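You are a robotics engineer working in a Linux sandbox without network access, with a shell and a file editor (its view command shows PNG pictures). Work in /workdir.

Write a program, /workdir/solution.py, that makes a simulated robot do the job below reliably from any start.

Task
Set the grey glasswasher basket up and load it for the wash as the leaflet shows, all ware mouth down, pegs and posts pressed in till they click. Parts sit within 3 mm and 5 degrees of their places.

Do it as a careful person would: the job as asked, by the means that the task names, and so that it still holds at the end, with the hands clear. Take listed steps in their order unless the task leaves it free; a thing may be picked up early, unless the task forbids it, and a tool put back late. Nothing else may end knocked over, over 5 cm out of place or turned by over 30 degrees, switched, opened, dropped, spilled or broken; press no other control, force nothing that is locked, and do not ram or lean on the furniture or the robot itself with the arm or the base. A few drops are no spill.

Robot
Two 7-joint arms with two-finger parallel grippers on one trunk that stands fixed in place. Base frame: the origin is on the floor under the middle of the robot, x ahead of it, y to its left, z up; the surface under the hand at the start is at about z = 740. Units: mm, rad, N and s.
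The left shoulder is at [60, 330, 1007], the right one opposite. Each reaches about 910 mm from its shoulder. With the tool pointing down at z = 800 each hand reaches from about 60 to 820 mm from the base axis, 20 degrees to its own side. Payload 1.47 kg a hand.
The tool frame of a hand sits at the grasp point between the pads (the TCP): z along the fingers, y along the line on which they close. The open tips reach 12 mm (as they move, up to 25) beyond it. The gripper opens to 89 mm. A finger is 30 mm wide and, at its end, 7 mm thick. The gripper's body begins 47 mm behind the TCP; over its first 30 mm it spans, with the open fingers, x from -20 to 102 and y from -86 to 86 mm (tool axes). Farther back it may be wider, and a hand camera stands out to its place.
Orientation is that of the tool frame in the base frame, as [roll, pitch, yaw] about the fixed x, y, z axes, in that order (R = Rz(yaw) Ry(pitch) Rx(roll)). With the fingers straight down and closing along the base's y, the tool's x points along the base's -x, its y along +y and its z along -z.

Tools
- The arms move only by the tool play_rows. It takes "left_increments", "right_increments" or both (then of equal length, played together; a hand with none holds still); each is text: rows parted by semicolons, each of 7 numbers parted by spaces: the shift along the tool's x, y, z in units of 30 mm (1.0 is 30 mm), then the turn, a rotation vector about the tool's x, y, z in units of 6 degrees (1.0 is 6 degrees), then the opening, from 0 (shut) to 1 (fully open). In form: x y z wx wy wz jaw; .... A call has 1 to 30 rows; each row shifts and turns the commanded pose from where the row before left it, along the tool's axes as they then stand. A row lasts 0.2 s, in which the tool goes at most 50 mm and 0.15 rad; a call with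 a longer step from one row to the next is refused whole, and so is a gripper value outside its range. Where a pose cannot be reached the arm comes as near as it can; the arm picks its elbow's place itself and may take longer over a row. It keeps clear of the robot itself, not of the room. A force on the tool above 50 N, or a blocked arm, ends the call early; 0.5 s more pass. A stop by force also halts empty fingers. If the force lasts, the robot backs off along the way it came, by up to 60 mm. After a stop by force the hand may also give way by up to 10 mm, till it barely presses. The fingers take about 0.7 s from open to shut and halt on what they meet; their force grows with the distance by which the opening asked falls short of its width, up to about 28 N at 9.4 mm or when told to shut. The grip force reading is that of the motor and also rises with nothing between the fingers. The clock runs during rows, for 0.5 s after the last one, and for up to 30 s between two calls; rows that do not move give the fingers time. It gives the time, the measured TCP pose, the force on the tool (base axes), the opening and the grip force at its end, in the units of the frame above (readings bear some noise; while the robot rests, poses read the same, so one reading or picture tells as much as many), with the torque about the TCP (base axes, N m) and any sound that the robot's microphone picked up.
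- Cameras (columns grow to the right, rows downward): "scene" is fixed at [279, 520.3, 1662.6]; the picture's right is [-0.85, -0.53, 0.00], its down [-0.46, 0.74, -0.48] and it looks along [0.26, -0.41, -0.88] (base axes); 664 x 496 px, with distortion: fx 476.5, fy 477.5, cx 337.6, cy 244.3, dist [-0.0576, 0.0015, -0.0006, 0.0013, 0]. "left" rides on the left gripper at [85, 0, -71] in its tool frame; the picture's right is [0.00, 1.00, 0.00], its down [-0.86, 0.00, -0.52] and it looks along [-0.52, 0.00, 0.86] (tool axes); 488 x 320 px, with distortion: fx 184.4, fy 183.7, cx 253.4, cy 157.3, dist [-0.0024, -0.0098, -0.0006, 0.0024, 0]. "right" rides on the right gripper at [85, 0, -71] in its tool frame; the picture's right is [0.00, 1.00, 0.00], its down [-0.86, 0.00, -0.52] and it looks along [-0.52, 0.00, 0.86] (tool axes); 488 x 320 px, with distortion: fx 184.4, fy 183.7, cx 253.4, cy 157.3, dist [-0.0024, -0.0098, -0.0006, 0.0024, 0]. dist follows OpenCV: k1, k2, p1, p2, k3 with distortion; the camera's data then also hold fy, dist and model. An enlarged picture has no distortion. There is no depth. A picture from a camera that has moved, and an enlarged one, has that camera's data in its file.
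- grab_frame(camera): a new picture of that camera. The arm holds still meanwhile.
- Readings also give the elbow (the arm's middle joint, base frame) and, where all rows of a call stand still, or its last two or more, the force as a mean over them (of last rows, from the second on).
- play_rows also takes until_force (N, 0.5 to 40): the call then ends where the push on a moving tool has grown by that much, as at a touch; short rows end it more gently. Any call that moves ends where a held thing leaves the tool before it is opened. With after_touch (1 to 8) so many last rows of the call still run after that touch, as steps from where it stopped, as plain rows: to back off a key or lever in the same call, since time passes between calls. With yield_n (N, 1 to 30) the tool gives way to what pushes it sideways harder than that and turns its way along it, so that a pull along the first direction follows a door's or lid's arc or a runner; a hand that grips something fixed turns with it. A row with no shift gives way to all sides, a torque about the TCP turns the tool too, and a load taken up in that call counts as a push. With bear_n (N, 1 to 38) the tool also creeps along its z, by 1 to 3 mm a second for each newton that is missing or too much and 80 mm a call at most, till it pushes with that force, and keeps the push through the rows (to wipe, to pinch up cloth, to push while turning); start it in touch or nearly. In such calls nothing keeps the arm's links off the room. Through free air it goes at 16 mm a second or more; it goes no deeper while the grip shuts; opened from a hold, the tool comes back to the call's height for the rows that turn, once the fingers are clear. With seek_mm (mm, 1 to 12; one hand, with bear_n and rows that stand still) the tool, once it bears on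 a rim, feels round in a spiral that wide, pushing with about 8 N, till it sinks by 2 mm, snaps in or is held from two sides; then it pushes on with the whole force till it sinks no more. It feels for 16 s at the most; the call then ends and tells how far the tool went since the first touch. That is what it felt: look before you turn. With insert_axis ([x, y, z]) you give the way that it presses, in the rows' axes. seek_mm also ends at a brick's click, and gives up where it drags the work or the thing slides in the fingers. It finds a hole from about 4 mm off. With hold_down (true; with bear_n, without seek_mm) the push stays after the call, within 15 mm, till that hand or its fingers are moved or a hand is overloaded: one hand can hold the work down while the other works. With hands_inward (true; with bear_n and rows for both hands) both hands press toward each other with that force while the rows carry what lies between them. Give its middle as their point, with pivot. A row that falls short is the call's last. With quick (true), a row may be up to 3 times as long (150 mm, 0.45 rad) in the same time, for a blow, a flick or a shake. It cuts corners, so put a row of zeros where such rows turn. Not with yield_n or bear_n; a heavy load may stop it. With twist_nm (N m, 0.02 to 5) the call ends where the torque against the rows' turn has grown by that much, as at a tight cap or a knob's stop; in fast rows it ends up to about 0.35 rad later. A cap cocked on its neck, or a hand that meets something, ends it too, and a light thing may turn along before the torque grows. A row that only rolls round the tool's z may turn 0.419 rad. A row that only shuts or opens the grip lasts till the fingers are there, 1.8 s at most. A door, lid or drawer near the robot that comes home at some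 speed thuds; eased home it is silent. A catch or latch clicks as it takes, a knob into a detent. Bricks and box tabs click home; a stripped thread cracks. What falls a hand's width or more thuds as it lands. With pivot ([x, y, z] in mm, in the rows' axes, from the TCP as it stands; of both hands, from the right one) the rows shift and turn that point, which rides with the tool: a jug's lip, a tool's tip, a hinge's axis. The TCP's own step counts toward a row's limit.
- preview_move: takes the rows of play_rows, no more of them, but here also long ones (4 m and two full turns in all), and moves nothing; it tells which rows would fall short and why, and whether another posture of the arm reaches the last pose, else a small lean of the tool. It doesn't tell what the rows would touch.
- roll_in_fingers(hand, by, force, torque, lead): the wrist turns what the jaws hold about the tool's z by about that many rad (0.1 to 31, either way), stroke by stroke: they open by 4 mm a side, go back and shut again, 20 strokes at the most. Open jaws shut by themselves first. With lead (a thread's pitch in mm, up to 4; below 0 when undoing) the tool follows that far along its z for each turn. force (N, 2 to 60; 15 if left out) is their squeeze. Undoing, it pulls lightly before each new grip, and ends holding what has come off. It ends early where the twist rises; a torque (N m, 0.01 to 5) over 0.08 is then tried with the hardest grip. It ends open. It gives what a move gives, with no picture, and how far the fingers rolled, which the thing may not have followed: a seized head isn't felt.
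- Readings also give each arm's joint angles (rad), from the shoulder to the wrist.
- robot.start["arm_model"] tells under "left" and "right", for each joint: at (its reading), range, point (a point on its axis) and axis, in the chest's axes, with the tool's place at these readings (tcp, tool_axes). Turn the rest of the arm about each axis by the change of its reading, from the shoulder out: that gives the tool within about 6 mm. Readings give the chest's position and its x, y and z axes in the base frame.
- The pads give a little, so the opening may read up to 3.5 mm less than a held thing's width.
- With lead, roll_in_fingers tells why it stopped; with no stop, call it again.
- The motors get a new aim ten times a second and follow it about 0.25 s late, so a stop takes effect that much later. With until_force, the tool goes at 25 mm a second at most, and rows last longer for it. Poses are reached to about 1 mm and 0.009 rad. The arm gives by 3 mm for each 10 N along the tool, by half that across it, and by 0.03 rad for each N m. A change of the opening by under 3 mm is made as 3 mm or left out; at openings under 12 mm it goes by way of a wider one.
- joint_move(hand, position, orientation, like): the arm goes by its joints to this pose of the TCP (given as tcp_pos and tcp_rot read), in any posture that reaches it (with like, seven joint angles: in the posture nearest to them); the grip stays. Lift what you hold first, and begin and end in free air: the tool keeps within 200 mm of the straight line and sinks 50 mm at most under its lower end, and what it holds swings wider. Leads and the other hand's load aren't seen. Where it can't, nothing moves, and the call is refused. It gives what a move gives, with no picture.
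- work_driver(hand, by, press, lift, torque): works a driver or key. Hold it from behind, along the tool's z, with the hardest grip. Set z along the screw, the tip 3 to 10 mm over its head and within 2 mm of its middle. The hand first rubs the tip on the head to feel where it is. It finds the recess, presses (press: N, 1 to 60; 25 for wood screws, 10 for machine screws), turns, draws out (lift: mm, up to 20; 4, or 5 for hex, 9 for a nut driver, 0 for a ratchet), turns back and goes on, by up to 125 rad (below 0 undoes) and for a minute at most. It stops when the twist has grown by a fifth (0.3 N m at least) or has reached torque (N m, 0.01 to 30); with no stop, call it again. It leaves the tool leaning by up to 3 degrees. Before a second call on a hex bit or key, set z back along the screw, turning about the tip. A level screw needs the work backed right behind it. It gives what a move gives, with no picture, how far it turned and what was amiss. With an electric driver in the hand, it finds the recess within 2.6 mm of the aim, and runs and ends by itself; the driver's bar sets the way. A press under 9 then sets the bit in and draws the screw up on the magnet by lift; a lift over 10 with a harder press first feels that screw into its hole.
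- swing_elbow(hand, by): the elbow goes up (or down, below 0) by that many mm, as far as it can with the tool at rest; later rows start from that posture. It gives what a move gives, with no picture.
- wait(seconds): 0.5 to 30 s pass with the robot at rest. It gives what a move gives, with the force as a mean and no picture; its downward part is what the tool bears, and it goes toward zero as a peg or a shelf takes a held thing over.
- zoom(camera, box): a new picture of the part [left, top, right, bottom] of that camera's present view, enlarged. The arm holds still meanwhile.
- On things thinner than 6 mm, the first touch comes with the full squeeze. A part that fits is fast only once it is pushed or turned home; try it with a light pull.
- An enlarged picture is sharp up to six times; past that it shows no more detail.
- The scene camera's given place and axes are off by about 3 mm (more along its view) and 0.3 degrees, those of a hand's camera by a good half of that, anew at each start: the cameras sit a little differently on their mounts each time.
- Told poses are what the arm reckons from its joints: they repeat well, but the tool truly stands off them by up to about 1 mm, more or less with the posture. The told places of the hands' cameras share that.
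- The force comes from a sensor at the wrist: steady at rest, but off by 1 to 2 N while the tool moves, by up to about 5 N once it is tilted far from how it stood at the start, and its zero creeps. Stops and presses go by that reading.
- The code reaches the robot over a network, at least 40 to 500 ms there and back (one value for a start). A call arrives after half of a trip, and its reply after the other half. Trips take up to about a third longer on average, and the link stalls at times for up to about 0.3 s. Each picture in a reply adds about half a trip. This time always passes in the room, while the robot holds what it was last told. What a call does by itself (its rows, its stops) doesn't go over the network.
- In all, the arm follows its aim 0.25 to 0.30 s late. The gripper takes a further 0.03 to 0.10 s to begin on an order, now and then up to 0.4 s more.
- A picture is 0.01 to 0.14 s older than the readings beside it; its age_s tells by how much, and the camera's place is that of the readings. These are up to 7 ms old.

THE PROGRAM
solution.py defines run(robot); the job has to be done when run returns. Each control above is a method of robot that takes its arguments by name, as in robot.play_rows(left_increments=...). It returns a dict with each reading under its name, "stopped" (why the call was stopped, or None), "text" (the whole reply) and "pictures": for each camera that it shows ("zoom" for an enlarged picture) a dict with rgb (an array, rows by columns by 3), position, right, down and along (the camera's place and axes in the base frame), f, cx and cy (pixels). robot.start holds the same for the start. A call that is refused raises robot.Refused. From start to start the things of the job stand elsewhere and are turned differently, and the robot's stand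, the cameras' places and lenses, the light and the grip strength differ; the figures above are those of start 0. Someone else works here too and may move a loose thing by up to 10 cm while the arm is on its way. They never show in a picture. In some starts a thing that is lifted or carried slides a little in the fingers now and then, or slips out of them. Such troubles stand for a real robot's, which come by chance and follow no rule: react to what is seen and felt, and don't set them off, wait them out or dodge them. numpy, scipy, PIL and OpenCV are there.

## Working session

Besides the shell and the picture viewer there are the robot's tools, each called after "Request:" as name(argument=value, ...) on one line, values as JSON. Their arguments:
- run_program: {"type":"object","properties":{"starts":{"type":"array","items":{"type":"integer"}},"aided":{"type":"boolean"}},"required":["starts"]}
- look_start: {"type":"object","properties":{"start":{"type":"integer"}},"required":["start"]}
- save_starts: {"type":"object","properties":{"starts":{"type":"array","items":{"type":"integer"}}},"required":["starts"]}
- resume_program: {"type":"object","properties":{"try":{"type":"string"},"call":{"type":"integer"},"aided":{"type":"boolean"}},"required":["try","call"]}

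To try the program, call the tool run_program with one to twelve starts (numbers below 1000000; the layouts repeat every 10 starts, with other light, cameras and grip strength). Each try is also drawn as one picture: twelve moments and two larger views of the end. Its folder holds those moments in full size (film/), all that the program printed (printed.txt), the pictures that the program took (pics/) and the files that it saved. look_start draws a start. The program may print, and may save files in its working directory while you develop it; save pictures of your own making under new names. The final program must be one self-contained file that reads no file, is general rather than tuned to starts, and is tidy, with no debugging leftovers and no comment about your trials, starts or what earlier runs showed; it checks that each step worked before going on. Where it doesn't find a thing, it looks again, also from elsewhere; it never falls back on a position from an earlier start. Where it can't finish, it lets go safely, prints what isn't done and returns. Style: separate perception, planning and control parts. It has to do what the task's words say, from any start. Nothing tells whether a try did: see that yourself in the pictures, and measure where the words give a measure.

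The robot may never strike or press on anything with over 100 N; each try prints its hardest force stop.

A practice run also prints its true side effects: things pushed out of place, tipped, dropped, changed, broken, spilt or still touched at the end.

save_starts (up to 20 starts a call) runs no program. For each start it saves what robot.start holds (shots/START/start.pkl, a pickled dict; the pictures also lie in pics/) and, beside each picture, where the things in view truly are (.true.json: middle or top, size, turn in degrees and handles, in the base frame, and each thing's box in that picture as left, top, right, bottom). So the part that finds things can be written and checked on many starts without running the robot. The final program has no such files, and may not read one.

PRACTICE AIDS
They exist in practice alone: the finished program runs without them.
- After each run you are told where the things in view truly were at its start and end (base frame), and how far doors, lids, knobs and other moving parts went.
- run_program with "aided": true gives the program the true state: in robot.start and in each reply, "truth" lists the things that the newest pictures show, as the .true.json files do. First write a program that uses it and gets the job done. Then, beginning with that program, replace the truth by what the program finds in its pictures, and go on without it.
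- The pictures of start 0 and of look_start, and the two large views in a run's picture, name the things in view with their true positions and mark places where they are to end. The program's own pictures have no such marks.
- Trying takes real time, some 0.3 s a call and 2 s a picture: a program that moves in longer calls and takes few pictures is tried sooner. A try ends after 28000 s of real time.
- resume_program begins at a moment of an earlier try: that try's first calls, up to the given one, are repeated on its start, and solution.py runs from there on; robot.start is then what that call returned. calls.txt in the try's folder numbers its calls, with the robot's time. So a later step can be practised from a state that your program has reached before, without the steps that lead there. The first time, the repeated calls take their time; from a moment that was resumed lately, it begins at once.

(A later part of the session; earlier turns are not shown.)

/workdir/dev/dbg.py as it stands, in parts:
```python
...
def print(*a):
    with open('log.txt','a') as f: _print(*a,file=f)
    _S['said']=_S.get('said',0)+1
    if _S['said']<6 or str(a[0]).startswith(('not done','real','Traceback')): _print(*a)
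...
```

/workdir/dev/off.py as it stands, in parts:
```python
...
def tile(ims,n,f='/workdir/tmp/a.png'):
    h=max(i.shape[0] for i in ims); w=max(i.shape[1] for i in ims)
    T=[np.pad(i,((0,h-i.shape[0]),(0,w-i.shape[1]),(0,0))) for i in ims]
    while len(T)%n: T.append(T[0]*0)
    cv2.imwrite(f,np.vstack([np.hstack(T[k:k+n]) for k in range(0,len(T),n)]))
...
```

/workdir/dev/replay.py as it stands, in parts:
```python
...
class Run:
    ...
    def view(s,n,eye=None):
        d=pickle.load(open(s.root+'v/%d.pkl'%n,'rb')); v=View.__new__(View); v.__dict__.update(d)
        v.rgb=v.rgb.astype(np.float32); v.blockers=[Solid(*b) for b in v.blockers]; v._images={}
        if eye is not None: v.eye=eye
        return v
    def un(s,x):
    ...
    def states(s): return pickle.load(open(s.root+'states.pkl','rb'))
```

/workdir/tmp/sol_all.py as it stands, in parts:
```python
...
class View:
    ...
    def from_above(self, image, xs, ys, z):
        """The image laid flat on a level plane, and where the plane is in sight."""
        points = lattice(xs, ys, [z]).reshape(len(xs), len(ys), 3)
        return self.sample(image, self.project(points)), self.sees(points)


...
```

Request:
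run_program(starts=[70,71,72,73,74,75,76,77,78,79])

```text
start 70: the program ran to its end; ended at 2093 s after 974 calls; force stops 0; side effects: none; picture: runs/031_start70/film.png
truly, at the start (base frame, mm): 
truly, at the end (base frame, mm): long divider middle [590.0, 102.0, 771.0], turned -90.0 degrees; cross divider middle [555.0, 65.0, 771.0], turned 180.0 degrees; long divider middle [520.0, 102.0, 771.0], turned -90.0 degrees; cross divider middle [555.0, 139.0, 771.0], turned 180.0 degrees; amber water glass middle [485.0, 102.0, 785.0], turned 78.0 degrees; amber water glass middle [486.0, 177.0, 785.0], turned 49.0 degrees; amber water glass middle [485.0, 28.0, 785.0], turned 65.0 degrees; green water glass middle [555.0, 102.0, 788.0], turned 74.0 degrees; green water glass middle [556.0, 175.0, 788.0], turned 41.0 degrees; green water glass middle [555.0, 28.0, 788.0], turned 81.0 degrees; red coffee beaker middle [625.0, 28.0, 786.0], turned 70.0 degrees; red coffee beaker middle [624.0, 102.0, 786.0], turned 66.0 degrees; red coffee beaker middle [625.0, 176.0, 786.0], turned 43.0 degrees; stacking post middle [440.0, 223.0, 810.0], turned -174.0 degrees; stacking post middle [670.0, -19.0, 810.0], turned -79.0 degrees; stacking post middle [440.0, -19.0, 810.0], turned 158.0 degrees
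orange peg: the orange peg did not come between the fingers
far right post: the post has slipped from the fingers
real 3588 s, sim 2092 s, 2 lines

start 71: the program ran to its end; ended at 2250 s after 981 calls; force stops 0; side effects: none; picture: runs/031_start71/film.png
truly, at the start (base frame, mm): 
truly, at the end (base frame, mm): long divider middle [522.0, 2.0, 771.0], turned -90.0 degrees; cross divider middle [558.0, 38.0, 771.0], turned 180.0 degrees; long divider middle [592.0, 1.0, 771.0], turned -90.0 degrees; cross divider middle [557.0, -35.0, 771.0], turned 180.0 degrees; amber water glass middle [487.0, -73.0, 785.0], turned 66.0 degrees; amber water glass middle [487.0, 1.0, 785.0], turned 77.0 degrees; amber water glass middle [488.0, 75.0, 785.0], turned 45.0 degrees; green water glass middle [557.0, 75.0, 788.0], turned 45.0 degrees; green water glass middle [557.0, -72.0, 788.0], turned 78.0 degrees; green water glass middle [557.0, 1.0, 788.0], turned 70.0 degrees; red coffee beaker middle [626.0, -73.0, 786.0], turned 49.0 degrees; red coffee beaker middle [626.0, 0.0, 786.0], turned 72.0 degrees; red coffee beaker middle [627.0, 74.0, 786.0], turned 48.0 degrees; stacking post middle [673.0, 122.0, 810.0], turned -110.0 degrees; stacking post middle [671.0, -120.0, 810.0], turned -19.0 degrees; stacking post middle [443.0, 123.0, 810.0], turned -124.0 degrees
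right red beaker: the red beaker is no longer where it was
near left post: the left hand did not get there
real 3809 s, sim 2250 s, 2 lines

start 72: the program ran to its end; ended at 2609 s after 1226 calls; force stops 0; side effects: none; picture: runs/031_start72/film.png
truly, at the start (base frame, mm): 
truly, at the end (base frame, mm): long divider middle [591.0, -50.0, 771.0], turned 90.0 degrees; cross divider middle [555.0, -14.0, 771.0], turned 0.0 degrees; long divider middle [521.0, -51.0, 771.0], turned 90.0 degrees; cross divider middle [556.0, -87.0, 771.0], turned -180.0 degrees; amber water glass middle [485.0, -51.0, 785.0], turned 96.0 degrees; amber water glass middle [486.0, 24.0, 785.0], turned 69.0 degrees; amber water glass middle [485.0, -125.0, 785.0], turned 68.0 degrees; green water glass middle [555.0, -51.0, 788.0], turned 58.0 degrees; green water glass middle [554.0, 24.0, 788.0], turned 59.0 degrees; green water glass middle [555.0, -124.0, 788.0], turned 82.0 degrees; red coffee beaker middle [624.0, -51.0, 786.0], turned 89.0 degrees; red coffee beaker middle [626.0, 24.0, 786.0], turned 42.0 degrees; red coffee beaker middle [626.0, -124.0, 786.0], turned 68.0 degrees; stacking post middle [670.0, 71.0, 810.0], turned -108.0 degrees; stacking post middle [440.0, 70.0, 810.0], turned -166.0 degrees; stacking post middle [1018.0, -562.0, 751.0], turned -15.0 degrees
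right cross divider: the cross divider has slipped from the fingers
far left post: the post has slipped from the fingers
near left post: the post has slipped from the fingers
near right post: no post is to be found
near right post: no post is to be found
not done: the near right post
real 4782 s, sim 2609 s, 7 lines

start 73: the program ran to its end; ended at 1954 s after 1013 calls; force stops 0; side effects: none; picture: runs/031_start73/film.png
truly, at the start (base frame, mm): long divider middle [585.0, -283.0, 771.0], turned -90.0 degrees; cross divider middle [685.0, -283.0, 771.0], turned -90.0 degrees; long divider middle [635.0, -283.0, 771.0], turned -90.0 degrees; cross divider middle [735.0, -283.0, 771.0], turned -90.0 degrees; amber water glass middle [577.0, 284.0, 781.0], turned 92.0 degrees; amber water glass middle [482.0, 200.0, 781.0], turned 92.0 degrees; amber water glass middle [672.0, 367.0, 781.0], turned 92.0 degrees; green water glass middle [476.0, 360.0, 784.0], turned 92.0 degrees; green water glass middle [580.0, 204.0, 784.0], turned 92.0 degrees; green water glass middle [675.0, 287.0, 784.0], turned 92.0 degrees; red coffee beaker middle [479.0, 280.0, 782.0], turned 92.0 degrees; red coffee beaker middle [574.0, 364.0, 782.0], turned 92.0 degrees; red coffee beaker middle [677.0, 207.0, 782.0], turned 92.0 degrees; stacking post middle [496.0, -180.0, 759.0], turned -25.0 degrees; stacking post middle [497.0, -462.0, 751.0], turned -54.0 degrees; stacking post middle [434.0, -151.0, 751.0], turned -136.0 degrees
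truly, at the end (base frame, mm): long divider middle [643.0, 0.0, 771.0], turned -90.0 degrees; cross divider middle [608.0, 37.0, 771.0], turned 180.0 degrees; long divider middle [573.0, 0.0, 771.0], turned -90.0 degrees; cross divider middle [607.0, -36.0, 771.0], turned -180.0 degrees; amber water glass middle [537.0, 74.0, 785.0], turned 45.0 degrees; amber water glass middle [538.0, 0.0, 785.0], turned 98.0 degrees; amber water glass middle [537.0, -74.0, 785.0], turned 92.0 degrees; green water glass middle [607.0, 74.0, 788.0], turned 55.0 degrees; green water glass middle [607.0, -74.0, 788.0], turned 77.0 degrees; green water glass middle [608.0, 1.0, 788.0], turned 78.0 degrees; red coffee beaker middle [677.0, -74.0, 786.0], turned 159.0 degrees; red coffee beaker middle [678.0, 75.0, 786.0], turned 50.0 degrees; red coffee beaker middle [678.0, 0.0, 786.0], turned 76.0 degrees; stacking post middle [493.0, -121.0, 810.0], turned -110.0 degrees; stacking post middle [723.0, -121.0, 810.0], turned -38.0 degrees; stacking post middle [493.0, 121.0, 810.0], turned 122.0 degrees
orange peg: the orange peg is no longer where it was
right red beaker: the basket is not where it was
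real 3361 s, sim 1954 s, 2 lines

start 74: the program ran to its end; ended at 2041 s after 1068 calls; force stops 0; side effects: none; picture: runs/031_start74/film.png
truly, at the start (base frame, mm): long divider middle [579.0, -272.0, 771.0], turned -88.0 degrees; cross divider middle [679.0, -269.0, 771.0], turned -88.0 degrees; long divider middle [629.0, -271.0, 771.0], turned -88.0 degrees; cross divider middle [729.0, -267.0, 771.0], turned -88.0 degrees; amber water glass middle [579.0, 277.0, 781.0], turned 87.0 degrees; amber water glass middle [476.0, 202.0, 781.0], turned 87.0 degrees; amber water glass middle [681.0, 351.0, 781.0], turned 87.0 degrees; green water glass middle [486.0, 362.0, 784.0], turned 87.0 degrees; green water glass middle [574.0, 197.0, 784.0], turned 87.0 degrees; green water glass middle [677.0, 271.0, 784.0], turned 87.0 degrees; red coffee beaker middle [481.0, 282.0, 782.0], turned 87.0 degrees; red coffee beaker middle [583.0, 357.0, 782.0], turned 87.0 degrees; red coffee beaker middle [672.0, 191.0, 782.0], turned 87.0 degrees; stacking post middle [779.0, -9.0, 751.0], turned 119.0 degrees; stacking post middle [549.0, -279.0, 759.0], turned 1.0 degrees; stacking post middle [443.0, -342.0, 759.0], turned -128.0 degrees
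truly, at the end (base frame, mm): long divider middle [640.0, 1.0, 771.0], turned -90.0 degrees; cross divider middle [605.0, -36.0, 771.0], turned -180.0 degrees; long divider middle [571.0, 1.0, 771.0], turned -90.0 degrees; cross divider middle [606.0, 37.0, 771.0], turned -180.0 degrees; amber water glass middle [536.0, -73.0, 785.0], turned 67.0 degrees; amber water glass middle [536.0, 75.0, 785.0], turned 9.0 degrees; amber water glass middle [535.0, 0.0, 785.0], turned 89.0 degrees; green water glass middle [605.0, 74.0, 788.0], turned 37.0 degrees; green water glass middle [605.0, -73.0, 788.0], turned 82.0 degrees; green water glass middle [606.0, 1.0, 788.0], turned 70.0 degrees; red coffee beaker middle [675.0, 75.0, 786.0], turned 42.0 degrees; red coffee beaker middle [675.0, -72.0, 786.0], turned 137.0 degrees; red coffee beaker middle [676.0, 1.0, 786.0], turned -10.0 degrees; stacking post middle [720.0, 122.0, 810.0], turned -105.0 degrees; stacking post middle [491.0, -121.0, 810.0], turned 146.0 degrees; stacking post middle [490.0, 121.0, 810.0], turned -143.0 degrees
right red beaker: the red beaker is no longer where it was
far right post: the post has shifted in the fingers
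far right post: the post has shifted in the fingers
far right post: it did not go in
real 3507 s, sim 2041 s, 4 lines

start 75: the program ran to its end; ended at 2439 s after 1192 calls; force stops 0; side effects: none; picture: runs/031_start75/film.png
truly, at the start (base frame, mm): 
truly, at the end (base frame, mm): long divider middle [685.0, 149.0, 771.0], turned -90.0 degrees; cross divider middle [650.0, 112.0, 771.0], turned -180.0 degrees; long divider middle [615.0, 149.0, 771.0], turned -90.0 degrees; cross divider middle [650.0, 186.0, 771.0], turned -180.0 degrees; amber water glass middle [580.0, 222.0, 785.0], turned 44.0 degrees; amber water glass middle [581.0, 148.0, 785.0], turned 68.0 degrees; amber water glass middle [579.0, 75.0, 785.0], turned 92.0 degrees; green water glass middle [649.0, 75.0, 788.0], turned 78.0 degrees; green water glass middle [649.0, 223.0, 788.0], turned 51.0 degrees; green water glass middle [650.0, 149.0, 788.0], turned 106.0 degrees; red coffee beaker middle [719.0, 149.0, 786.0], turned 89.0 degrees; red coffee beaker middle [719.0, 75.0, 786.0], turned 113.0 degrees; red coffee beaker middle [719.0, 223.0, 786.0], turned 44.0 degrees; stacking post middle [765.0, 28.0, 810.0], turned 15.0 degrees; stacking post middle [764.0, 270.0, 810.0], turned -130.0 degrees; stacking post middle [535.0, 27.0, 810.0], turned 67.0 degrees
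left cross divider: it did not go in
left cross divider: it did not go in
left cross divider: it did not go in
left cross divider: it did not go in
left cross divider: it did not go in
real 4214 s, sim 2439 s, 8 lines

start 76: the program ran to its end; ended at 1941 s after 973 calls; force stops 0; side effects: none; picture: runs/031_start76/film.png
truly, at the start (base frame, mm): 
truly, at the end (base frame, mm): long divider middle [470.0, 50.0, 771.0], turned -90.0 degrees; cross divider middle [505.0, 13.0, 771.0], turned -180.0 degrees; long divider middle [540.0, 50.0, 771.0], turned -90.0 degrees; cross divider middle [505.0, 87.0, 771.0], turned -180.0 degrees; amber water glass middle [435.0, 124.0, 785.0], turned 46.0 degrees; amber water glass middle [434.0, 49.0, 785.0], turned 83.0 degrees; amber water glass middle [435.0, -24.0, 785.0], turned 85.0 degrees; green water glass middle [505.0, 124.0, 788.0], turned 48.0 degrees; green water glass middle [505.0, 51.0, 788.0], turned 85.0 degrees; green water glass middle [505.0, -24.0, 788.0], turned 69.0 degrees; red coffee beaker middle [575.0, 50.0, 786.0], turned 176.0 degrees; red coffee beaker middle [575.0, 124.0, 786.0], turned 46.0 degrees; red coffee beaker middle [575.0, -24.0, 786.0], turned 81.0 degrees; stacking post middle [390.0, -71.0, 810.0], turned -119.0 degrees; stacking post middle [620.0, -71.0, 810.0], turned -160.0 degrees; stacking post middle [390.0, 171.0, 810.0], turned -124.0 degrees
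real 3533 s, sim 1940 s, 0 lines

start 77: the program ran to its end; ended at 2048 s after 930 calls; force stops 0; side effects: none; picture: runs/031_start77/film.png
truly, at the start (base frame, mm): 
truly, at the end (base frame, mm): long divider middle [640.0, 1.0, 771.0], turned -90.0 degrees; cross divider middle [604.0, -36.0, 771.0], turned -180.0 degrees; long divider middle [570.0, 1.0, 771.0], turned -90.0 degrees; cross divider middle [605.0, 38.0, 771.0], turned 180.0 degrees; amber water glass middle [534.0, 1.0, 785.0], turned 89.0 degrees; amber water glass middle [535.0, 75.0, 785.0], turned 58.0 degrees; amber water glass middle [535.0, -74.0, 785.0], turned 83.0 degrees; green water glass middle [605.0, 75.0, 788.0], turned 53.0 degrees; green water glass middle [605.0, 1.0, 788.0], turned 76.0 degrees; green water glass middle [605.0, -73.0, 788.0], turned 74.0 degrees; red coffee beaker middle [675.0, -74.0, 786.0], turned 72.0 degrees; red coffee beaker middle [675.0, 1.0, 786.0], turned 166.0 degrees; red coffee beaker middle [675.0, 76.0, 786.0], turned 51.0 degrees; stacking post middle [720.0, -121.0, 810.0], turned 83.0 degrees; stacking post middle [720.0, 121.0, 810.0], turned -53.0 degrees; stacking post middle [490.0, 122.0, 810.0], turned -84.0 degrees
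real 3617 s, sim 2048 s, 0 lines

start 78: the program ran to its end; ended at 2651 s after 1317 calls; force stops 0; side effects: none; picture: runs/031_start78/film.png
truly, at the start (base frame, mm): 
truly, at the end (base frame, mm): long divider middle [640.0, 151.0, 771.0], turned -90.0 degrees; cross divider middle [605.0, 189.0, 771.0], turned -180.0 degrees; long divider middle [571.0, 151.0, 771.0], turned -90.0 degrees; cross divider middle [606.0, 114.0, 771.0], turned -180.0 degrees; amber water glass middle [535.0, 224.0, 785.0], turned 53.0 degrees; amber water glass middle [536.0, 76.0, 785.0], turned 83.0 degrees; amber water glass middle [536.0, 150.0, 785.0], turned 87.0 degrees; green water glass middle [606.0, 77.0, 788.0], turned 71.0 degrees; green water glass middle [605.0, 150.0, 788.0], turned 67.0 degrees; green water glass middle [605.0, 224.0, 788.0], turned 39.0 degrees; red coffee beaker middle [676.0, 77.0, 786.0], turned 74.0 degrees; red coffee beaker middle [675.0, 151.0, 786.0], turned 162.0 degrees; red coffee beaker middle [675.0, 226.0, 786.0], turned 38.0 degrees; stacking post middle [720.0, 273.0, 810.0], turned 126.0 degrees; stacking post middle [722.0, 31.0, 810.0], turned -45.0 degrees; stacking post middle [490.0, 271.0, 810.0], turned -99.0 degrees
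left cross divider: the cross divider has slipped from the fingers
left cross divider: it did not go in
middle red beaker: the red beaker is no longer where it was
middle red beaker: the red beaker is no longer where it was
middle red beaker: the red beaker is no longer where it was
real 4449 s, sim 2651 s, 18 lines

start 79: the program ran to its end; ended at 2224 s after 985 calls; force stops 0; side effects: none; picture: runs/031_start79/film.png
truly, at the start (base frame, mm): 
truly, at the end (base frame, mm): long divider middle [589.0, 1.0, 771.0], turned 90.0 degrees; cross divider middle [555.0, -35.0, 771.0], turned -180.0 degrees; long divider middle [519.0, 1.0, 771.0], turned -90.0 degrees; cross divider middle [554.0, 39.0, 771.0], turned 0.0 degrees; amber water glass middle [485.0, 1.0, 785.0], turned 98.0 degrees; amber water glass middle [484.0, 74.0, 785.0], turned 60.0 degrees; amber water glass middle [484.0, -74.0, 785.0], turned 91.0 degrees; green water glass middle [555.0, 75.0, 788.0], turned 53.0 degrees; green water glass middle [554.0, 2.0, 788.0], turned 97.0 degrees; green water glass middle [556.0, -73.0, 788.0], turned 84.0 degrees; red coffee beaker middle [625.0, -73.0, 786.0], turned 71.0 degrees; red coffee beaker middle [625.0, 2.0, 786.0], turned 84.0 degrees; red coffee beaker middle [625.0, 74.0, 786.0], turned 58.0 degrees; stacking post middle [440.0, -120.0, 810.0], turned -97.0 degrees; stacking post middle [669.0, 123.0, 810.0], turned -46.0 degrees; stacking post middle [670.0, -119.0, 810.0], turned 119.0 degrees
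near long divider: the long divider is no longer where it was
left cross divider: the cross divider is no longer where it was
left cross divider: the cross divider lies where it can't be taken
left cross divider: the cross divider lies where it can't be taken
real 3774 s, sim 2223 s, 4 lines
```

```bash
cd /workdir; for s in 75 78; do echo == $s; grep -v "^\[" runs/031_start$s/log.txt | uniq -c; done; awk '/inspect <cross/{f=1} f' runs/031_start75/log.txt | grep -v "register\|  \. F\|steady_fit\|refit\|find_round" | cut -c1-200 | head -75
```

```text
== 75
      5 left cross divider: it did not go in
      1 left cross divider: the cross divider has shifted in the fingers
      1 left cross divider: the basket is not where it was
      1 far right post: the post has slipped from the fingers
      1 real 4214 s, sim 2439 s, 8 lines
== 78
      1 left cross divider: the cross divider has slipped from the fingers
      1 left cross divider: it did not go in
      5 middle red beaker: the red beaker is no longer where it was
      1 middle red beaker: the red beaker has slipped from the fingers
      4 middle red beaker: the red beaker is no longer where it was
      5 middle red beaker: the red beaker can't be made out in the hand
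      1 near left post: it did not go in
      1 real 4449 s, sim 2651 s, 18 lines
[  241 #112]  > inspect <cross divider [ 786.4 -183.1  794.3] ax[-0.01  0.    1.  ] yaw85.5 s0.79>
[  251 #117]  plan_pick r84 left cross divider -> [5.07 <G p[-89.6   0.    9. ] z[ 0.21 -0.   -0.98] w3.0/19.0 c4.32 lean-3>]  
[  251 #117]  plan_pick r85 left cross divider -> [inf None]  (2s)
[  251 #117]  > pick <cross divider [ 786.1 -183.7  794. ] ax[-0.01  0.    1.  ] yaw85.6 s0.85> [v40 v41] <G p[-89.6   0.    9. ] z[ 0.21 -0.   -0.98] w3.0/19.0 c4.32 lean-3> right
[  260 #120]   fit r86 [v40 v41 v42] -> <cross divider [ 786.  -183.7  794. ] ax[-0.01  0.    1.  ] yaw85.5 s0.88>  
[  260 #120]   support r87 [v42] -> 0.93  
[  268 #124]   feel  right [  2.2    6.09 -29.29] 4 -> 30.67 of 30.0 f4 F=[0.5 0.6 0.5] q=[-0.18  1.09  0.41  0.94 -0.18  1.08 -1.41] (2s)
[  269 #125]   take  right -> True w=2.8 F=[0.1 0.6 0.6] (7s)
[  271 #126]   feel  right [ 0.  0. 24.] 4 -> 24.70 of 24.0 f20 F=[0.3 0.5 0. ] q=[-0.18  1.05  0.42  0.93 -0.18  1.12 -1.41] (4s)
[  271 #126]  plan_place r88 left cross divider -> [1.27 <T [565.2 188.1 802. ] z[ 0.2   0.   -0.98] x[0.98 0.   0.2 ]>]  
[  271 #126]  > seat right left cross divider <T [565.2 188.1 802. ] z[ 0.2   0.   -0.98] x[0.98 0.   0.2 ]>
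[  281 #131]   find_in_hand r91 [v43 v44] -> <cross divider [653.3 189.2 859.6] ax[-0.  0.  1.] yaw0.2 s0.98>  
[  286 #136]   find_in_hand r94 [v45 v46] -> <cross divider [654.6 188.3 847.6] ax[-0.  0.  1.] yaw0.3 s0.97>  
[  290 #141]   find_in_hand r97 [v47 v48] -> <cross divider [654.4 187.4 847.7] ax[0. 0. 1.] yaw-0.2 s0.95>  
[  292 #144]   find_in_hand r100 [v49 v50] -> <cross divider [654.4 187.4 847.8] ax[0. 0. 1.] yaw-0.2 s0.94>  
[  295 #146]   feel  right [-0.  -0.  -5.6] 5 -> 6.10 of 5.6 f5 F=[ 0.4  0.3 -0.1] q=[ 0.78  0.94  0.12  1.01 -0.29  1.07  0.96] (2s)
[  307 #155]     ~ play_rows stopped in row 18 (right hand): the force on the tool changed by as much as was asked; the commanded pose now lies on the row's line, as far along as the tool got
[  309 #156]     ~ play_rows stopped in row 4 (right hand): the force on the tool changed by as much as was asked; the commanded pose now lies on the row's line, as far along as the tool got
[  309 #156]   feel  right [ -0.   -0.  -37.7] 5 -> 29.00 of 37.7 f5 F=[0.7 0.8 0.8] q=[ 0.78  0.99  0.11  1.03 -0.29  0.99  0.98] (11s)
[  311 #158]     ~ play_rows stopped in row 5 (right hand): the force on the tool changed by as much as was asked; the commanded pose now lies on the row's line, as far along as the tool got
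[  313 #159]     ~ play_rows stopped in row 3 (right hand): the force on the tool changed by as much as was asked; the commanded pose now lies on the row's line, as far along as the tool got
[  313 #159]   feel  right [ -0.    -0.   -10.14] 5 -> 1.80 of 10.1 f5 F=[0.5 0.7 0.3] q=[ 0.78  1.    0.1   1.03 -0.29  1.    0.98] (6s)
[  316 #161]     ~ play_rows stopped in row 5 (right hand): the force on the tool changed by as much as was asked; the commanded pose now lies on the row's line, as far along as the tool got
[  317 #162]     ~ play_rows stopped in row 4 (right hand): the force on the tool changed by as much as was asked; the commanded pose now lies on the row's line, as far along as the tool got
[  317 #162]   feel  right [ -0.    -0.   -10.89] 5 -> 2.30 of 10.9 f5 F=[1.4 0.5 0.8] q=[ 0.78  0.99  0.1   1.04 -0.29  0.99  0.98] (6s)
[  320 #164]     ~ play_rows stopped in row 5 (right hand): the force on the tool changed by as much as was asked; the commanded pose now lies on the row's line, as far along as the tool got
[  321 #165]     ~ play_rows stopped in row 3 (right hand): the force on the tool changed by as much as was asked; the commanded pose now lies on the row's line, as far along as the tool got
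[  321 #165]   feel  right [-0.   -0.   -9.42] 5 -> 1.30 of 9.4 f5 F=[0.9 0.5 0.4] q=[ 0.78  1.    0.1   1.02 -0.29  1.    0.98] (5s)
[  324 #167]     ~ play_rows stopped in row 5 (right hand): the force on the tool changed by as much as was asked; the commanded pose now lies on the row's line, as far along as the tool got
[  325 #168]     ~ play_rows stopped in row 4 (right hand): the force on the tool changed by as much as was asked; the commanded pose now lies on the row's line, as far along as the tool got
[  325 #168]   feel  right [ -0.    -0.   -10.98] 5 -> 2.30 of 11.0 f5 F=[0.8 0.9 0.5] q=[ 0.78  0.98  0.1   1.06 -0.29  0.98  0.97] (6s)
[  329 #169]   feel  right [ 0.   0.  49.5] 4 -> 49.50 of 49.5 f25 F=[ 0.4  0.2 -0.4] q=[ 0.78  0.93  0.11  1.01 -0.27  1.08  0.95] (7s)
left cross divider: it did not go in
[  332 #171]  plan_place r101 left cross divider -> [3.04 <T [565.6 187.4 802. ] z[ 0.21  0.   -0.98] x[0.98 0.   0.21]>]  
[  332 #171]  > seat right left cross divider <T [565.6 187.4 802. ] z[ 0.21  0.   -0.98] x[0.98 0.   0.21]>
[  337 #176]   find_in_hand r104 [v51 v52] -> <cross divider [655.4 188.4 859.9] ax[0. 0. 1.] yaw-0.1 s0.88>  
[  341 #177]   feel  right [ -0.    -0.   -17.78] 5 -> 17.10 of 17.8 f5 F=[ 0.4  0.4 -0.1] q=[ 0.78  0.94  0.11  1.01 -0.27  1.07  0.96] (4s)
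[  358 #189]     ~ play_rows stopped in row 18 (right hand): the force on the tool changed by as much as was asked; the commanded pose now lies on the row's line, as far along as the tool got
[  359 #190]     ~ play_rows stopped in row 4 (right hand): the force on the tool changed by as much as was asked; the commanded pose now lies on the row's line, as far along as the tool got
[  359 #190]   feel  right [ -0.    -0.   -36.78] 5 -> 27.90 of 36.8 f5 F=[1.2 0.7 0.7] q=[ 0.78  0.98  0.1   1.05 -0.28  0.98  0.97] (10s)
[  362 #192]     ~ play_rows stopped in row 5 (right hand): the force on the tool changed by as much as was asked; the commanded pose now lies on the row's line, as far along as the tool got
[  363 #193]     ~ play_rows stopped in row 4 (right hand): the force on the tool changed by as much as was asked; the commanded pose now lies on the row's line, as far along as the tool got
[  363 #193]   feel  right [ -0.    -0.   -10.91] 5 -> 2.10 of 10.9 f5 F=[0.6 0.6 0.4] q=[ 0.78  0.99  0.09  1.04 -0.28  0.99  0.97] (6s)
[  366 #195]     ~ play_rows stopped in row 5 (right hand): the force on the tool changed by as much as was asked; the commanded pose now lies on the row's line, as far along as the tool got
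[  368 #196]     ~ play_rows stopped in row 4 (right hand): the force on the tool changed by as much as was asked; the commanded pose now lies on the row's line, as far along as the tool got
[  368 #196]   feel  right [ -0.    -0.   -10.38] 5 -> 1.50 of 10.4 f5 F=[1.6 0.6 1.1] q=[ 0.79  0.98  0.09  1.06 -0.28  0.98  0.97] (6s)
[  370 #198]     ~ play_rows stopped in row 5 (right hand): the force on the tool changed by as much as was asked; the commanded pose now lies on the row's line, as far along as the tool got
[  372 #199]     ~ play_rows stopped in row 4 (right hand): the force on the tool changed by as much as was asked; the commanded pose now lies on the row's line, as far along as the tool got
[  372 #199]   feel  right [ -0.   -0.  -10.4] 5 -> 1.60 of 10.4 f5 F=[1.  0.4 0.4] q=[ 0.79  0.99  0.09  1.04 -0.28  0.99  0.97] (6s)
[  374 #201]     ~ play_rows stopped in row 5 (right hand): the force on the tool changed by as much as was asked; the commanded pose now lies on the row's line, as far along as the tool got
[  376 #202]     ~ play_rows stopped in row 4 (right hand): the force on the tool changed by as much as was asked; the commanded pose now lies on the row's line, as far along as the tool got
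[  376 #202]   feel  right [ -0.    -0.   -10.89] 5 -> 2.00 of 10.9 f5 F=[0.9 0.8 0.5] q=[ 0.78  0.98  0.09  1.06 -0.28  0.98  0.97] (6s)
[  379 #203]   feel  right [ 0.    0.   49.03] 4 -> 49.10 of 49.0 f25 F=[ 0.4  0.2 -0.3] q=[ 0.79  0.92  0.1   1.02 -0.26  1.07  0.95] (5s)
left cross divider: it did not go in
[  383 #205]  plan_place r105 left cross divider -> [4.96 <T [565.8 186.6 801.5] z[ 0.2   0.   -0.98] x[0.98 0.   0.2 ]>]  
[  383 #205]  > seat right left cross divider <T [565.8 186.6 801.5] z[ 0.2   0.   -0.98] x[0.98 0.   0.2 ]>
[  388 #210]   find_in_hand r108 [v53 v54] -> <cross divider [656.3 187.1 860.8] ax[0. 0. 1.] yaw-0.0 s0.80>  (5s)
[  393 #214]   find_in_hand r111 [v55 v56] -> <cross divider [655.1 188.  847.8] ax[0. 0. 1.] yaw0.0 s0.90>  
[  396 #215]   feel  right [-0.   -0.   -5.69] 5 -> 5.70 of 5.7 f5 F=[ 0.3  0.3 -0.1] q=[ 0.79  0.94  0.09  1.02 -0.26  1.06  0.95] (2s)
[  410 #227]     ~ play_rows stopped in row 17 (right hand): the force on the tool changed by as much as was asked; the commanded pose now lies on the row's line, as far along as the tool got
[  412 #228]     ~ play_rows stopped in row 4 (right hand): the force on the tool changed by as much as was asked; the commanded pose now lies on the row's line, as far along as the tool got
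[  412 #228]   feel  right [ -0.    -0.   -35.69] 5 -> 26.40 of 35.7 f5 F=[0.9 0.6 0.5] q=[ 0.79  0.98  0.09  1.06 -0.27  0.98  0.97] (9s)
[  415 #230]     ~ play_rows stopped in row 5 (right hand): the force on the tool changed by as much as was asked; the commanded pose now lies on the row's line, as far along as the tool got
[  416 #231]     ~ play_rows stopped in row 4 (right hand): the force on the tool changed by as much as was asked; the commanded pose now lies on the row's line, as far along as the tool got
[  416 #231]   feel  right [ -0.    -0.   -11.04] 5 -> 2.20 of 11.0 f5 F=[1.2 0.8 0.7] q=[ 0.79  0.99  0.08  1.05 -0.27  0.98  0.97] (6s)
[  419 #233]     ~ play_rows stopped in row 5 (right hand): the force on the tool changed by as much as was asked; the commanded pose now lies on the row's line, as far along as the tool got
[  420 #234]     ~ play_rows stopped in row 4 (right hand): the force on the tool changed by as much as was asked; the commanded pose now lies on the row's line, as far along as the tool got
[  420 #234]   feel  right [ -0.    -0.   -11.29] 5 -> 2.20 of 11.3 f5 F=[1.4 0.1 0.7] q=[ 0.79  0.98  0.08  1.07 -0.27  0.98  0.97] (5s)
[  423 #236]     ~ play_rows stopped in row 5 (right hand): the force on the tool changed by as much as was asked; the commanded pose now lies on the row's line, as far along as the tool got
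[  425 #237]     ~ play_rows stopped in row 4 (right hand): the force on the tool changed by as much as was asked; the commanded pose now lies on the row's line, as far along as the tool got
[  425 #237]   feel  right [ -0.    -0.   -11.59] 5 -> 2.40 of 11.6 f5 F=[1.  0.6 0.6] q=[ 0.79  0.99  0.08  1.05 -0.27  0.98  0.97] (7s)
[  427 #239]     ~ play_rows stopped in row 5 (right hand): the force on the tool changed by as much as was asked; the commanded pose now lies on the row's line, as far along as the tool got
[  429 #240]     ~ play_rows stopped in row 4 (right hand): the force on the tool changed by as much as was asked; the commanded pose now lies on the row's line, as far along as the tool got
[  429 #240]   feel  right [ -0.    -0.   -10.82] 5 -> 1.80 of 10.8 f5 F=[0.8 1.1 0.3] q=[ 0.79  0.98  0.08  1.07 -0.27  0.97  0.97] (9s)
[  432 #241]   feel  right [ 0.    0.   48.63] 4 -> 49.30 of 48.6 f25 F=[ 0.5  0.3 -0.3] q=[ 0.79  0.92  0.09  1.03 -0.25  1.07  0.95] (6s)
```

```bash
cd /workdir/dev; cat > e13.py <<'EOF'
from replay import *
r=Run('031_start75'); st=r.states(); sc=r.un(st[min(st)][0]); B=sc.basket.pose
import re
log=open(r.root+'log.txt').read(); print([l[:120] for l in log.split('\n')[:12] if 'fit' in l])
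ims=[]
for n in (4,6):
    v=r.view(n); xs=B[0,3]+np.arange(-130,130,0.4); ys=B[1,3]+np.arange(-135,135,0.4)
    im=np.dstack([v.from_above(v.rgb[:,:,c].copy(),xs,ys,B[2,3])[0] for c in (2,1,0)])
    im=np.clip(im,0,255).astype(np.uint8)
    for k in range(-120,121,10):
        im[int((k+130)/0.4),::6]=(0,0,255) if k%50==0 else (0,200,0); im[::6,int((k+135)/0.4)]=(0,0,255) if k%50==0 else (0,200,0)
    ims.append(im)
tile(ims,2)
EOF
PYTHONPATH=.:$PYTHONPATH python e13.py
```

```text
['[   12 #5]   fit r1 [v2] -> <basket [655.1 151.1 790.5] ax[0. 0. 1.] yaw-0.0 s0.86>  ', '[   12 #5]   fit r2 [v2] -> <basket [655.1 151.1 790.4] ax[0. 0. 1.] yaw-0.0 s0.85>  ', '[   22 #11]    fit r5 [v4 v6] -> <basket [654.6 150.9 790.2] ax[ 0. -0.  1.] yaw0.0 s0.92>  ', '[   22 #11]    fit r6 [v4 v6] -> <basket [654.7 150.9 790.2] ax[ 0. -0.  1.] yaw0.0 s0.92>  ']
```

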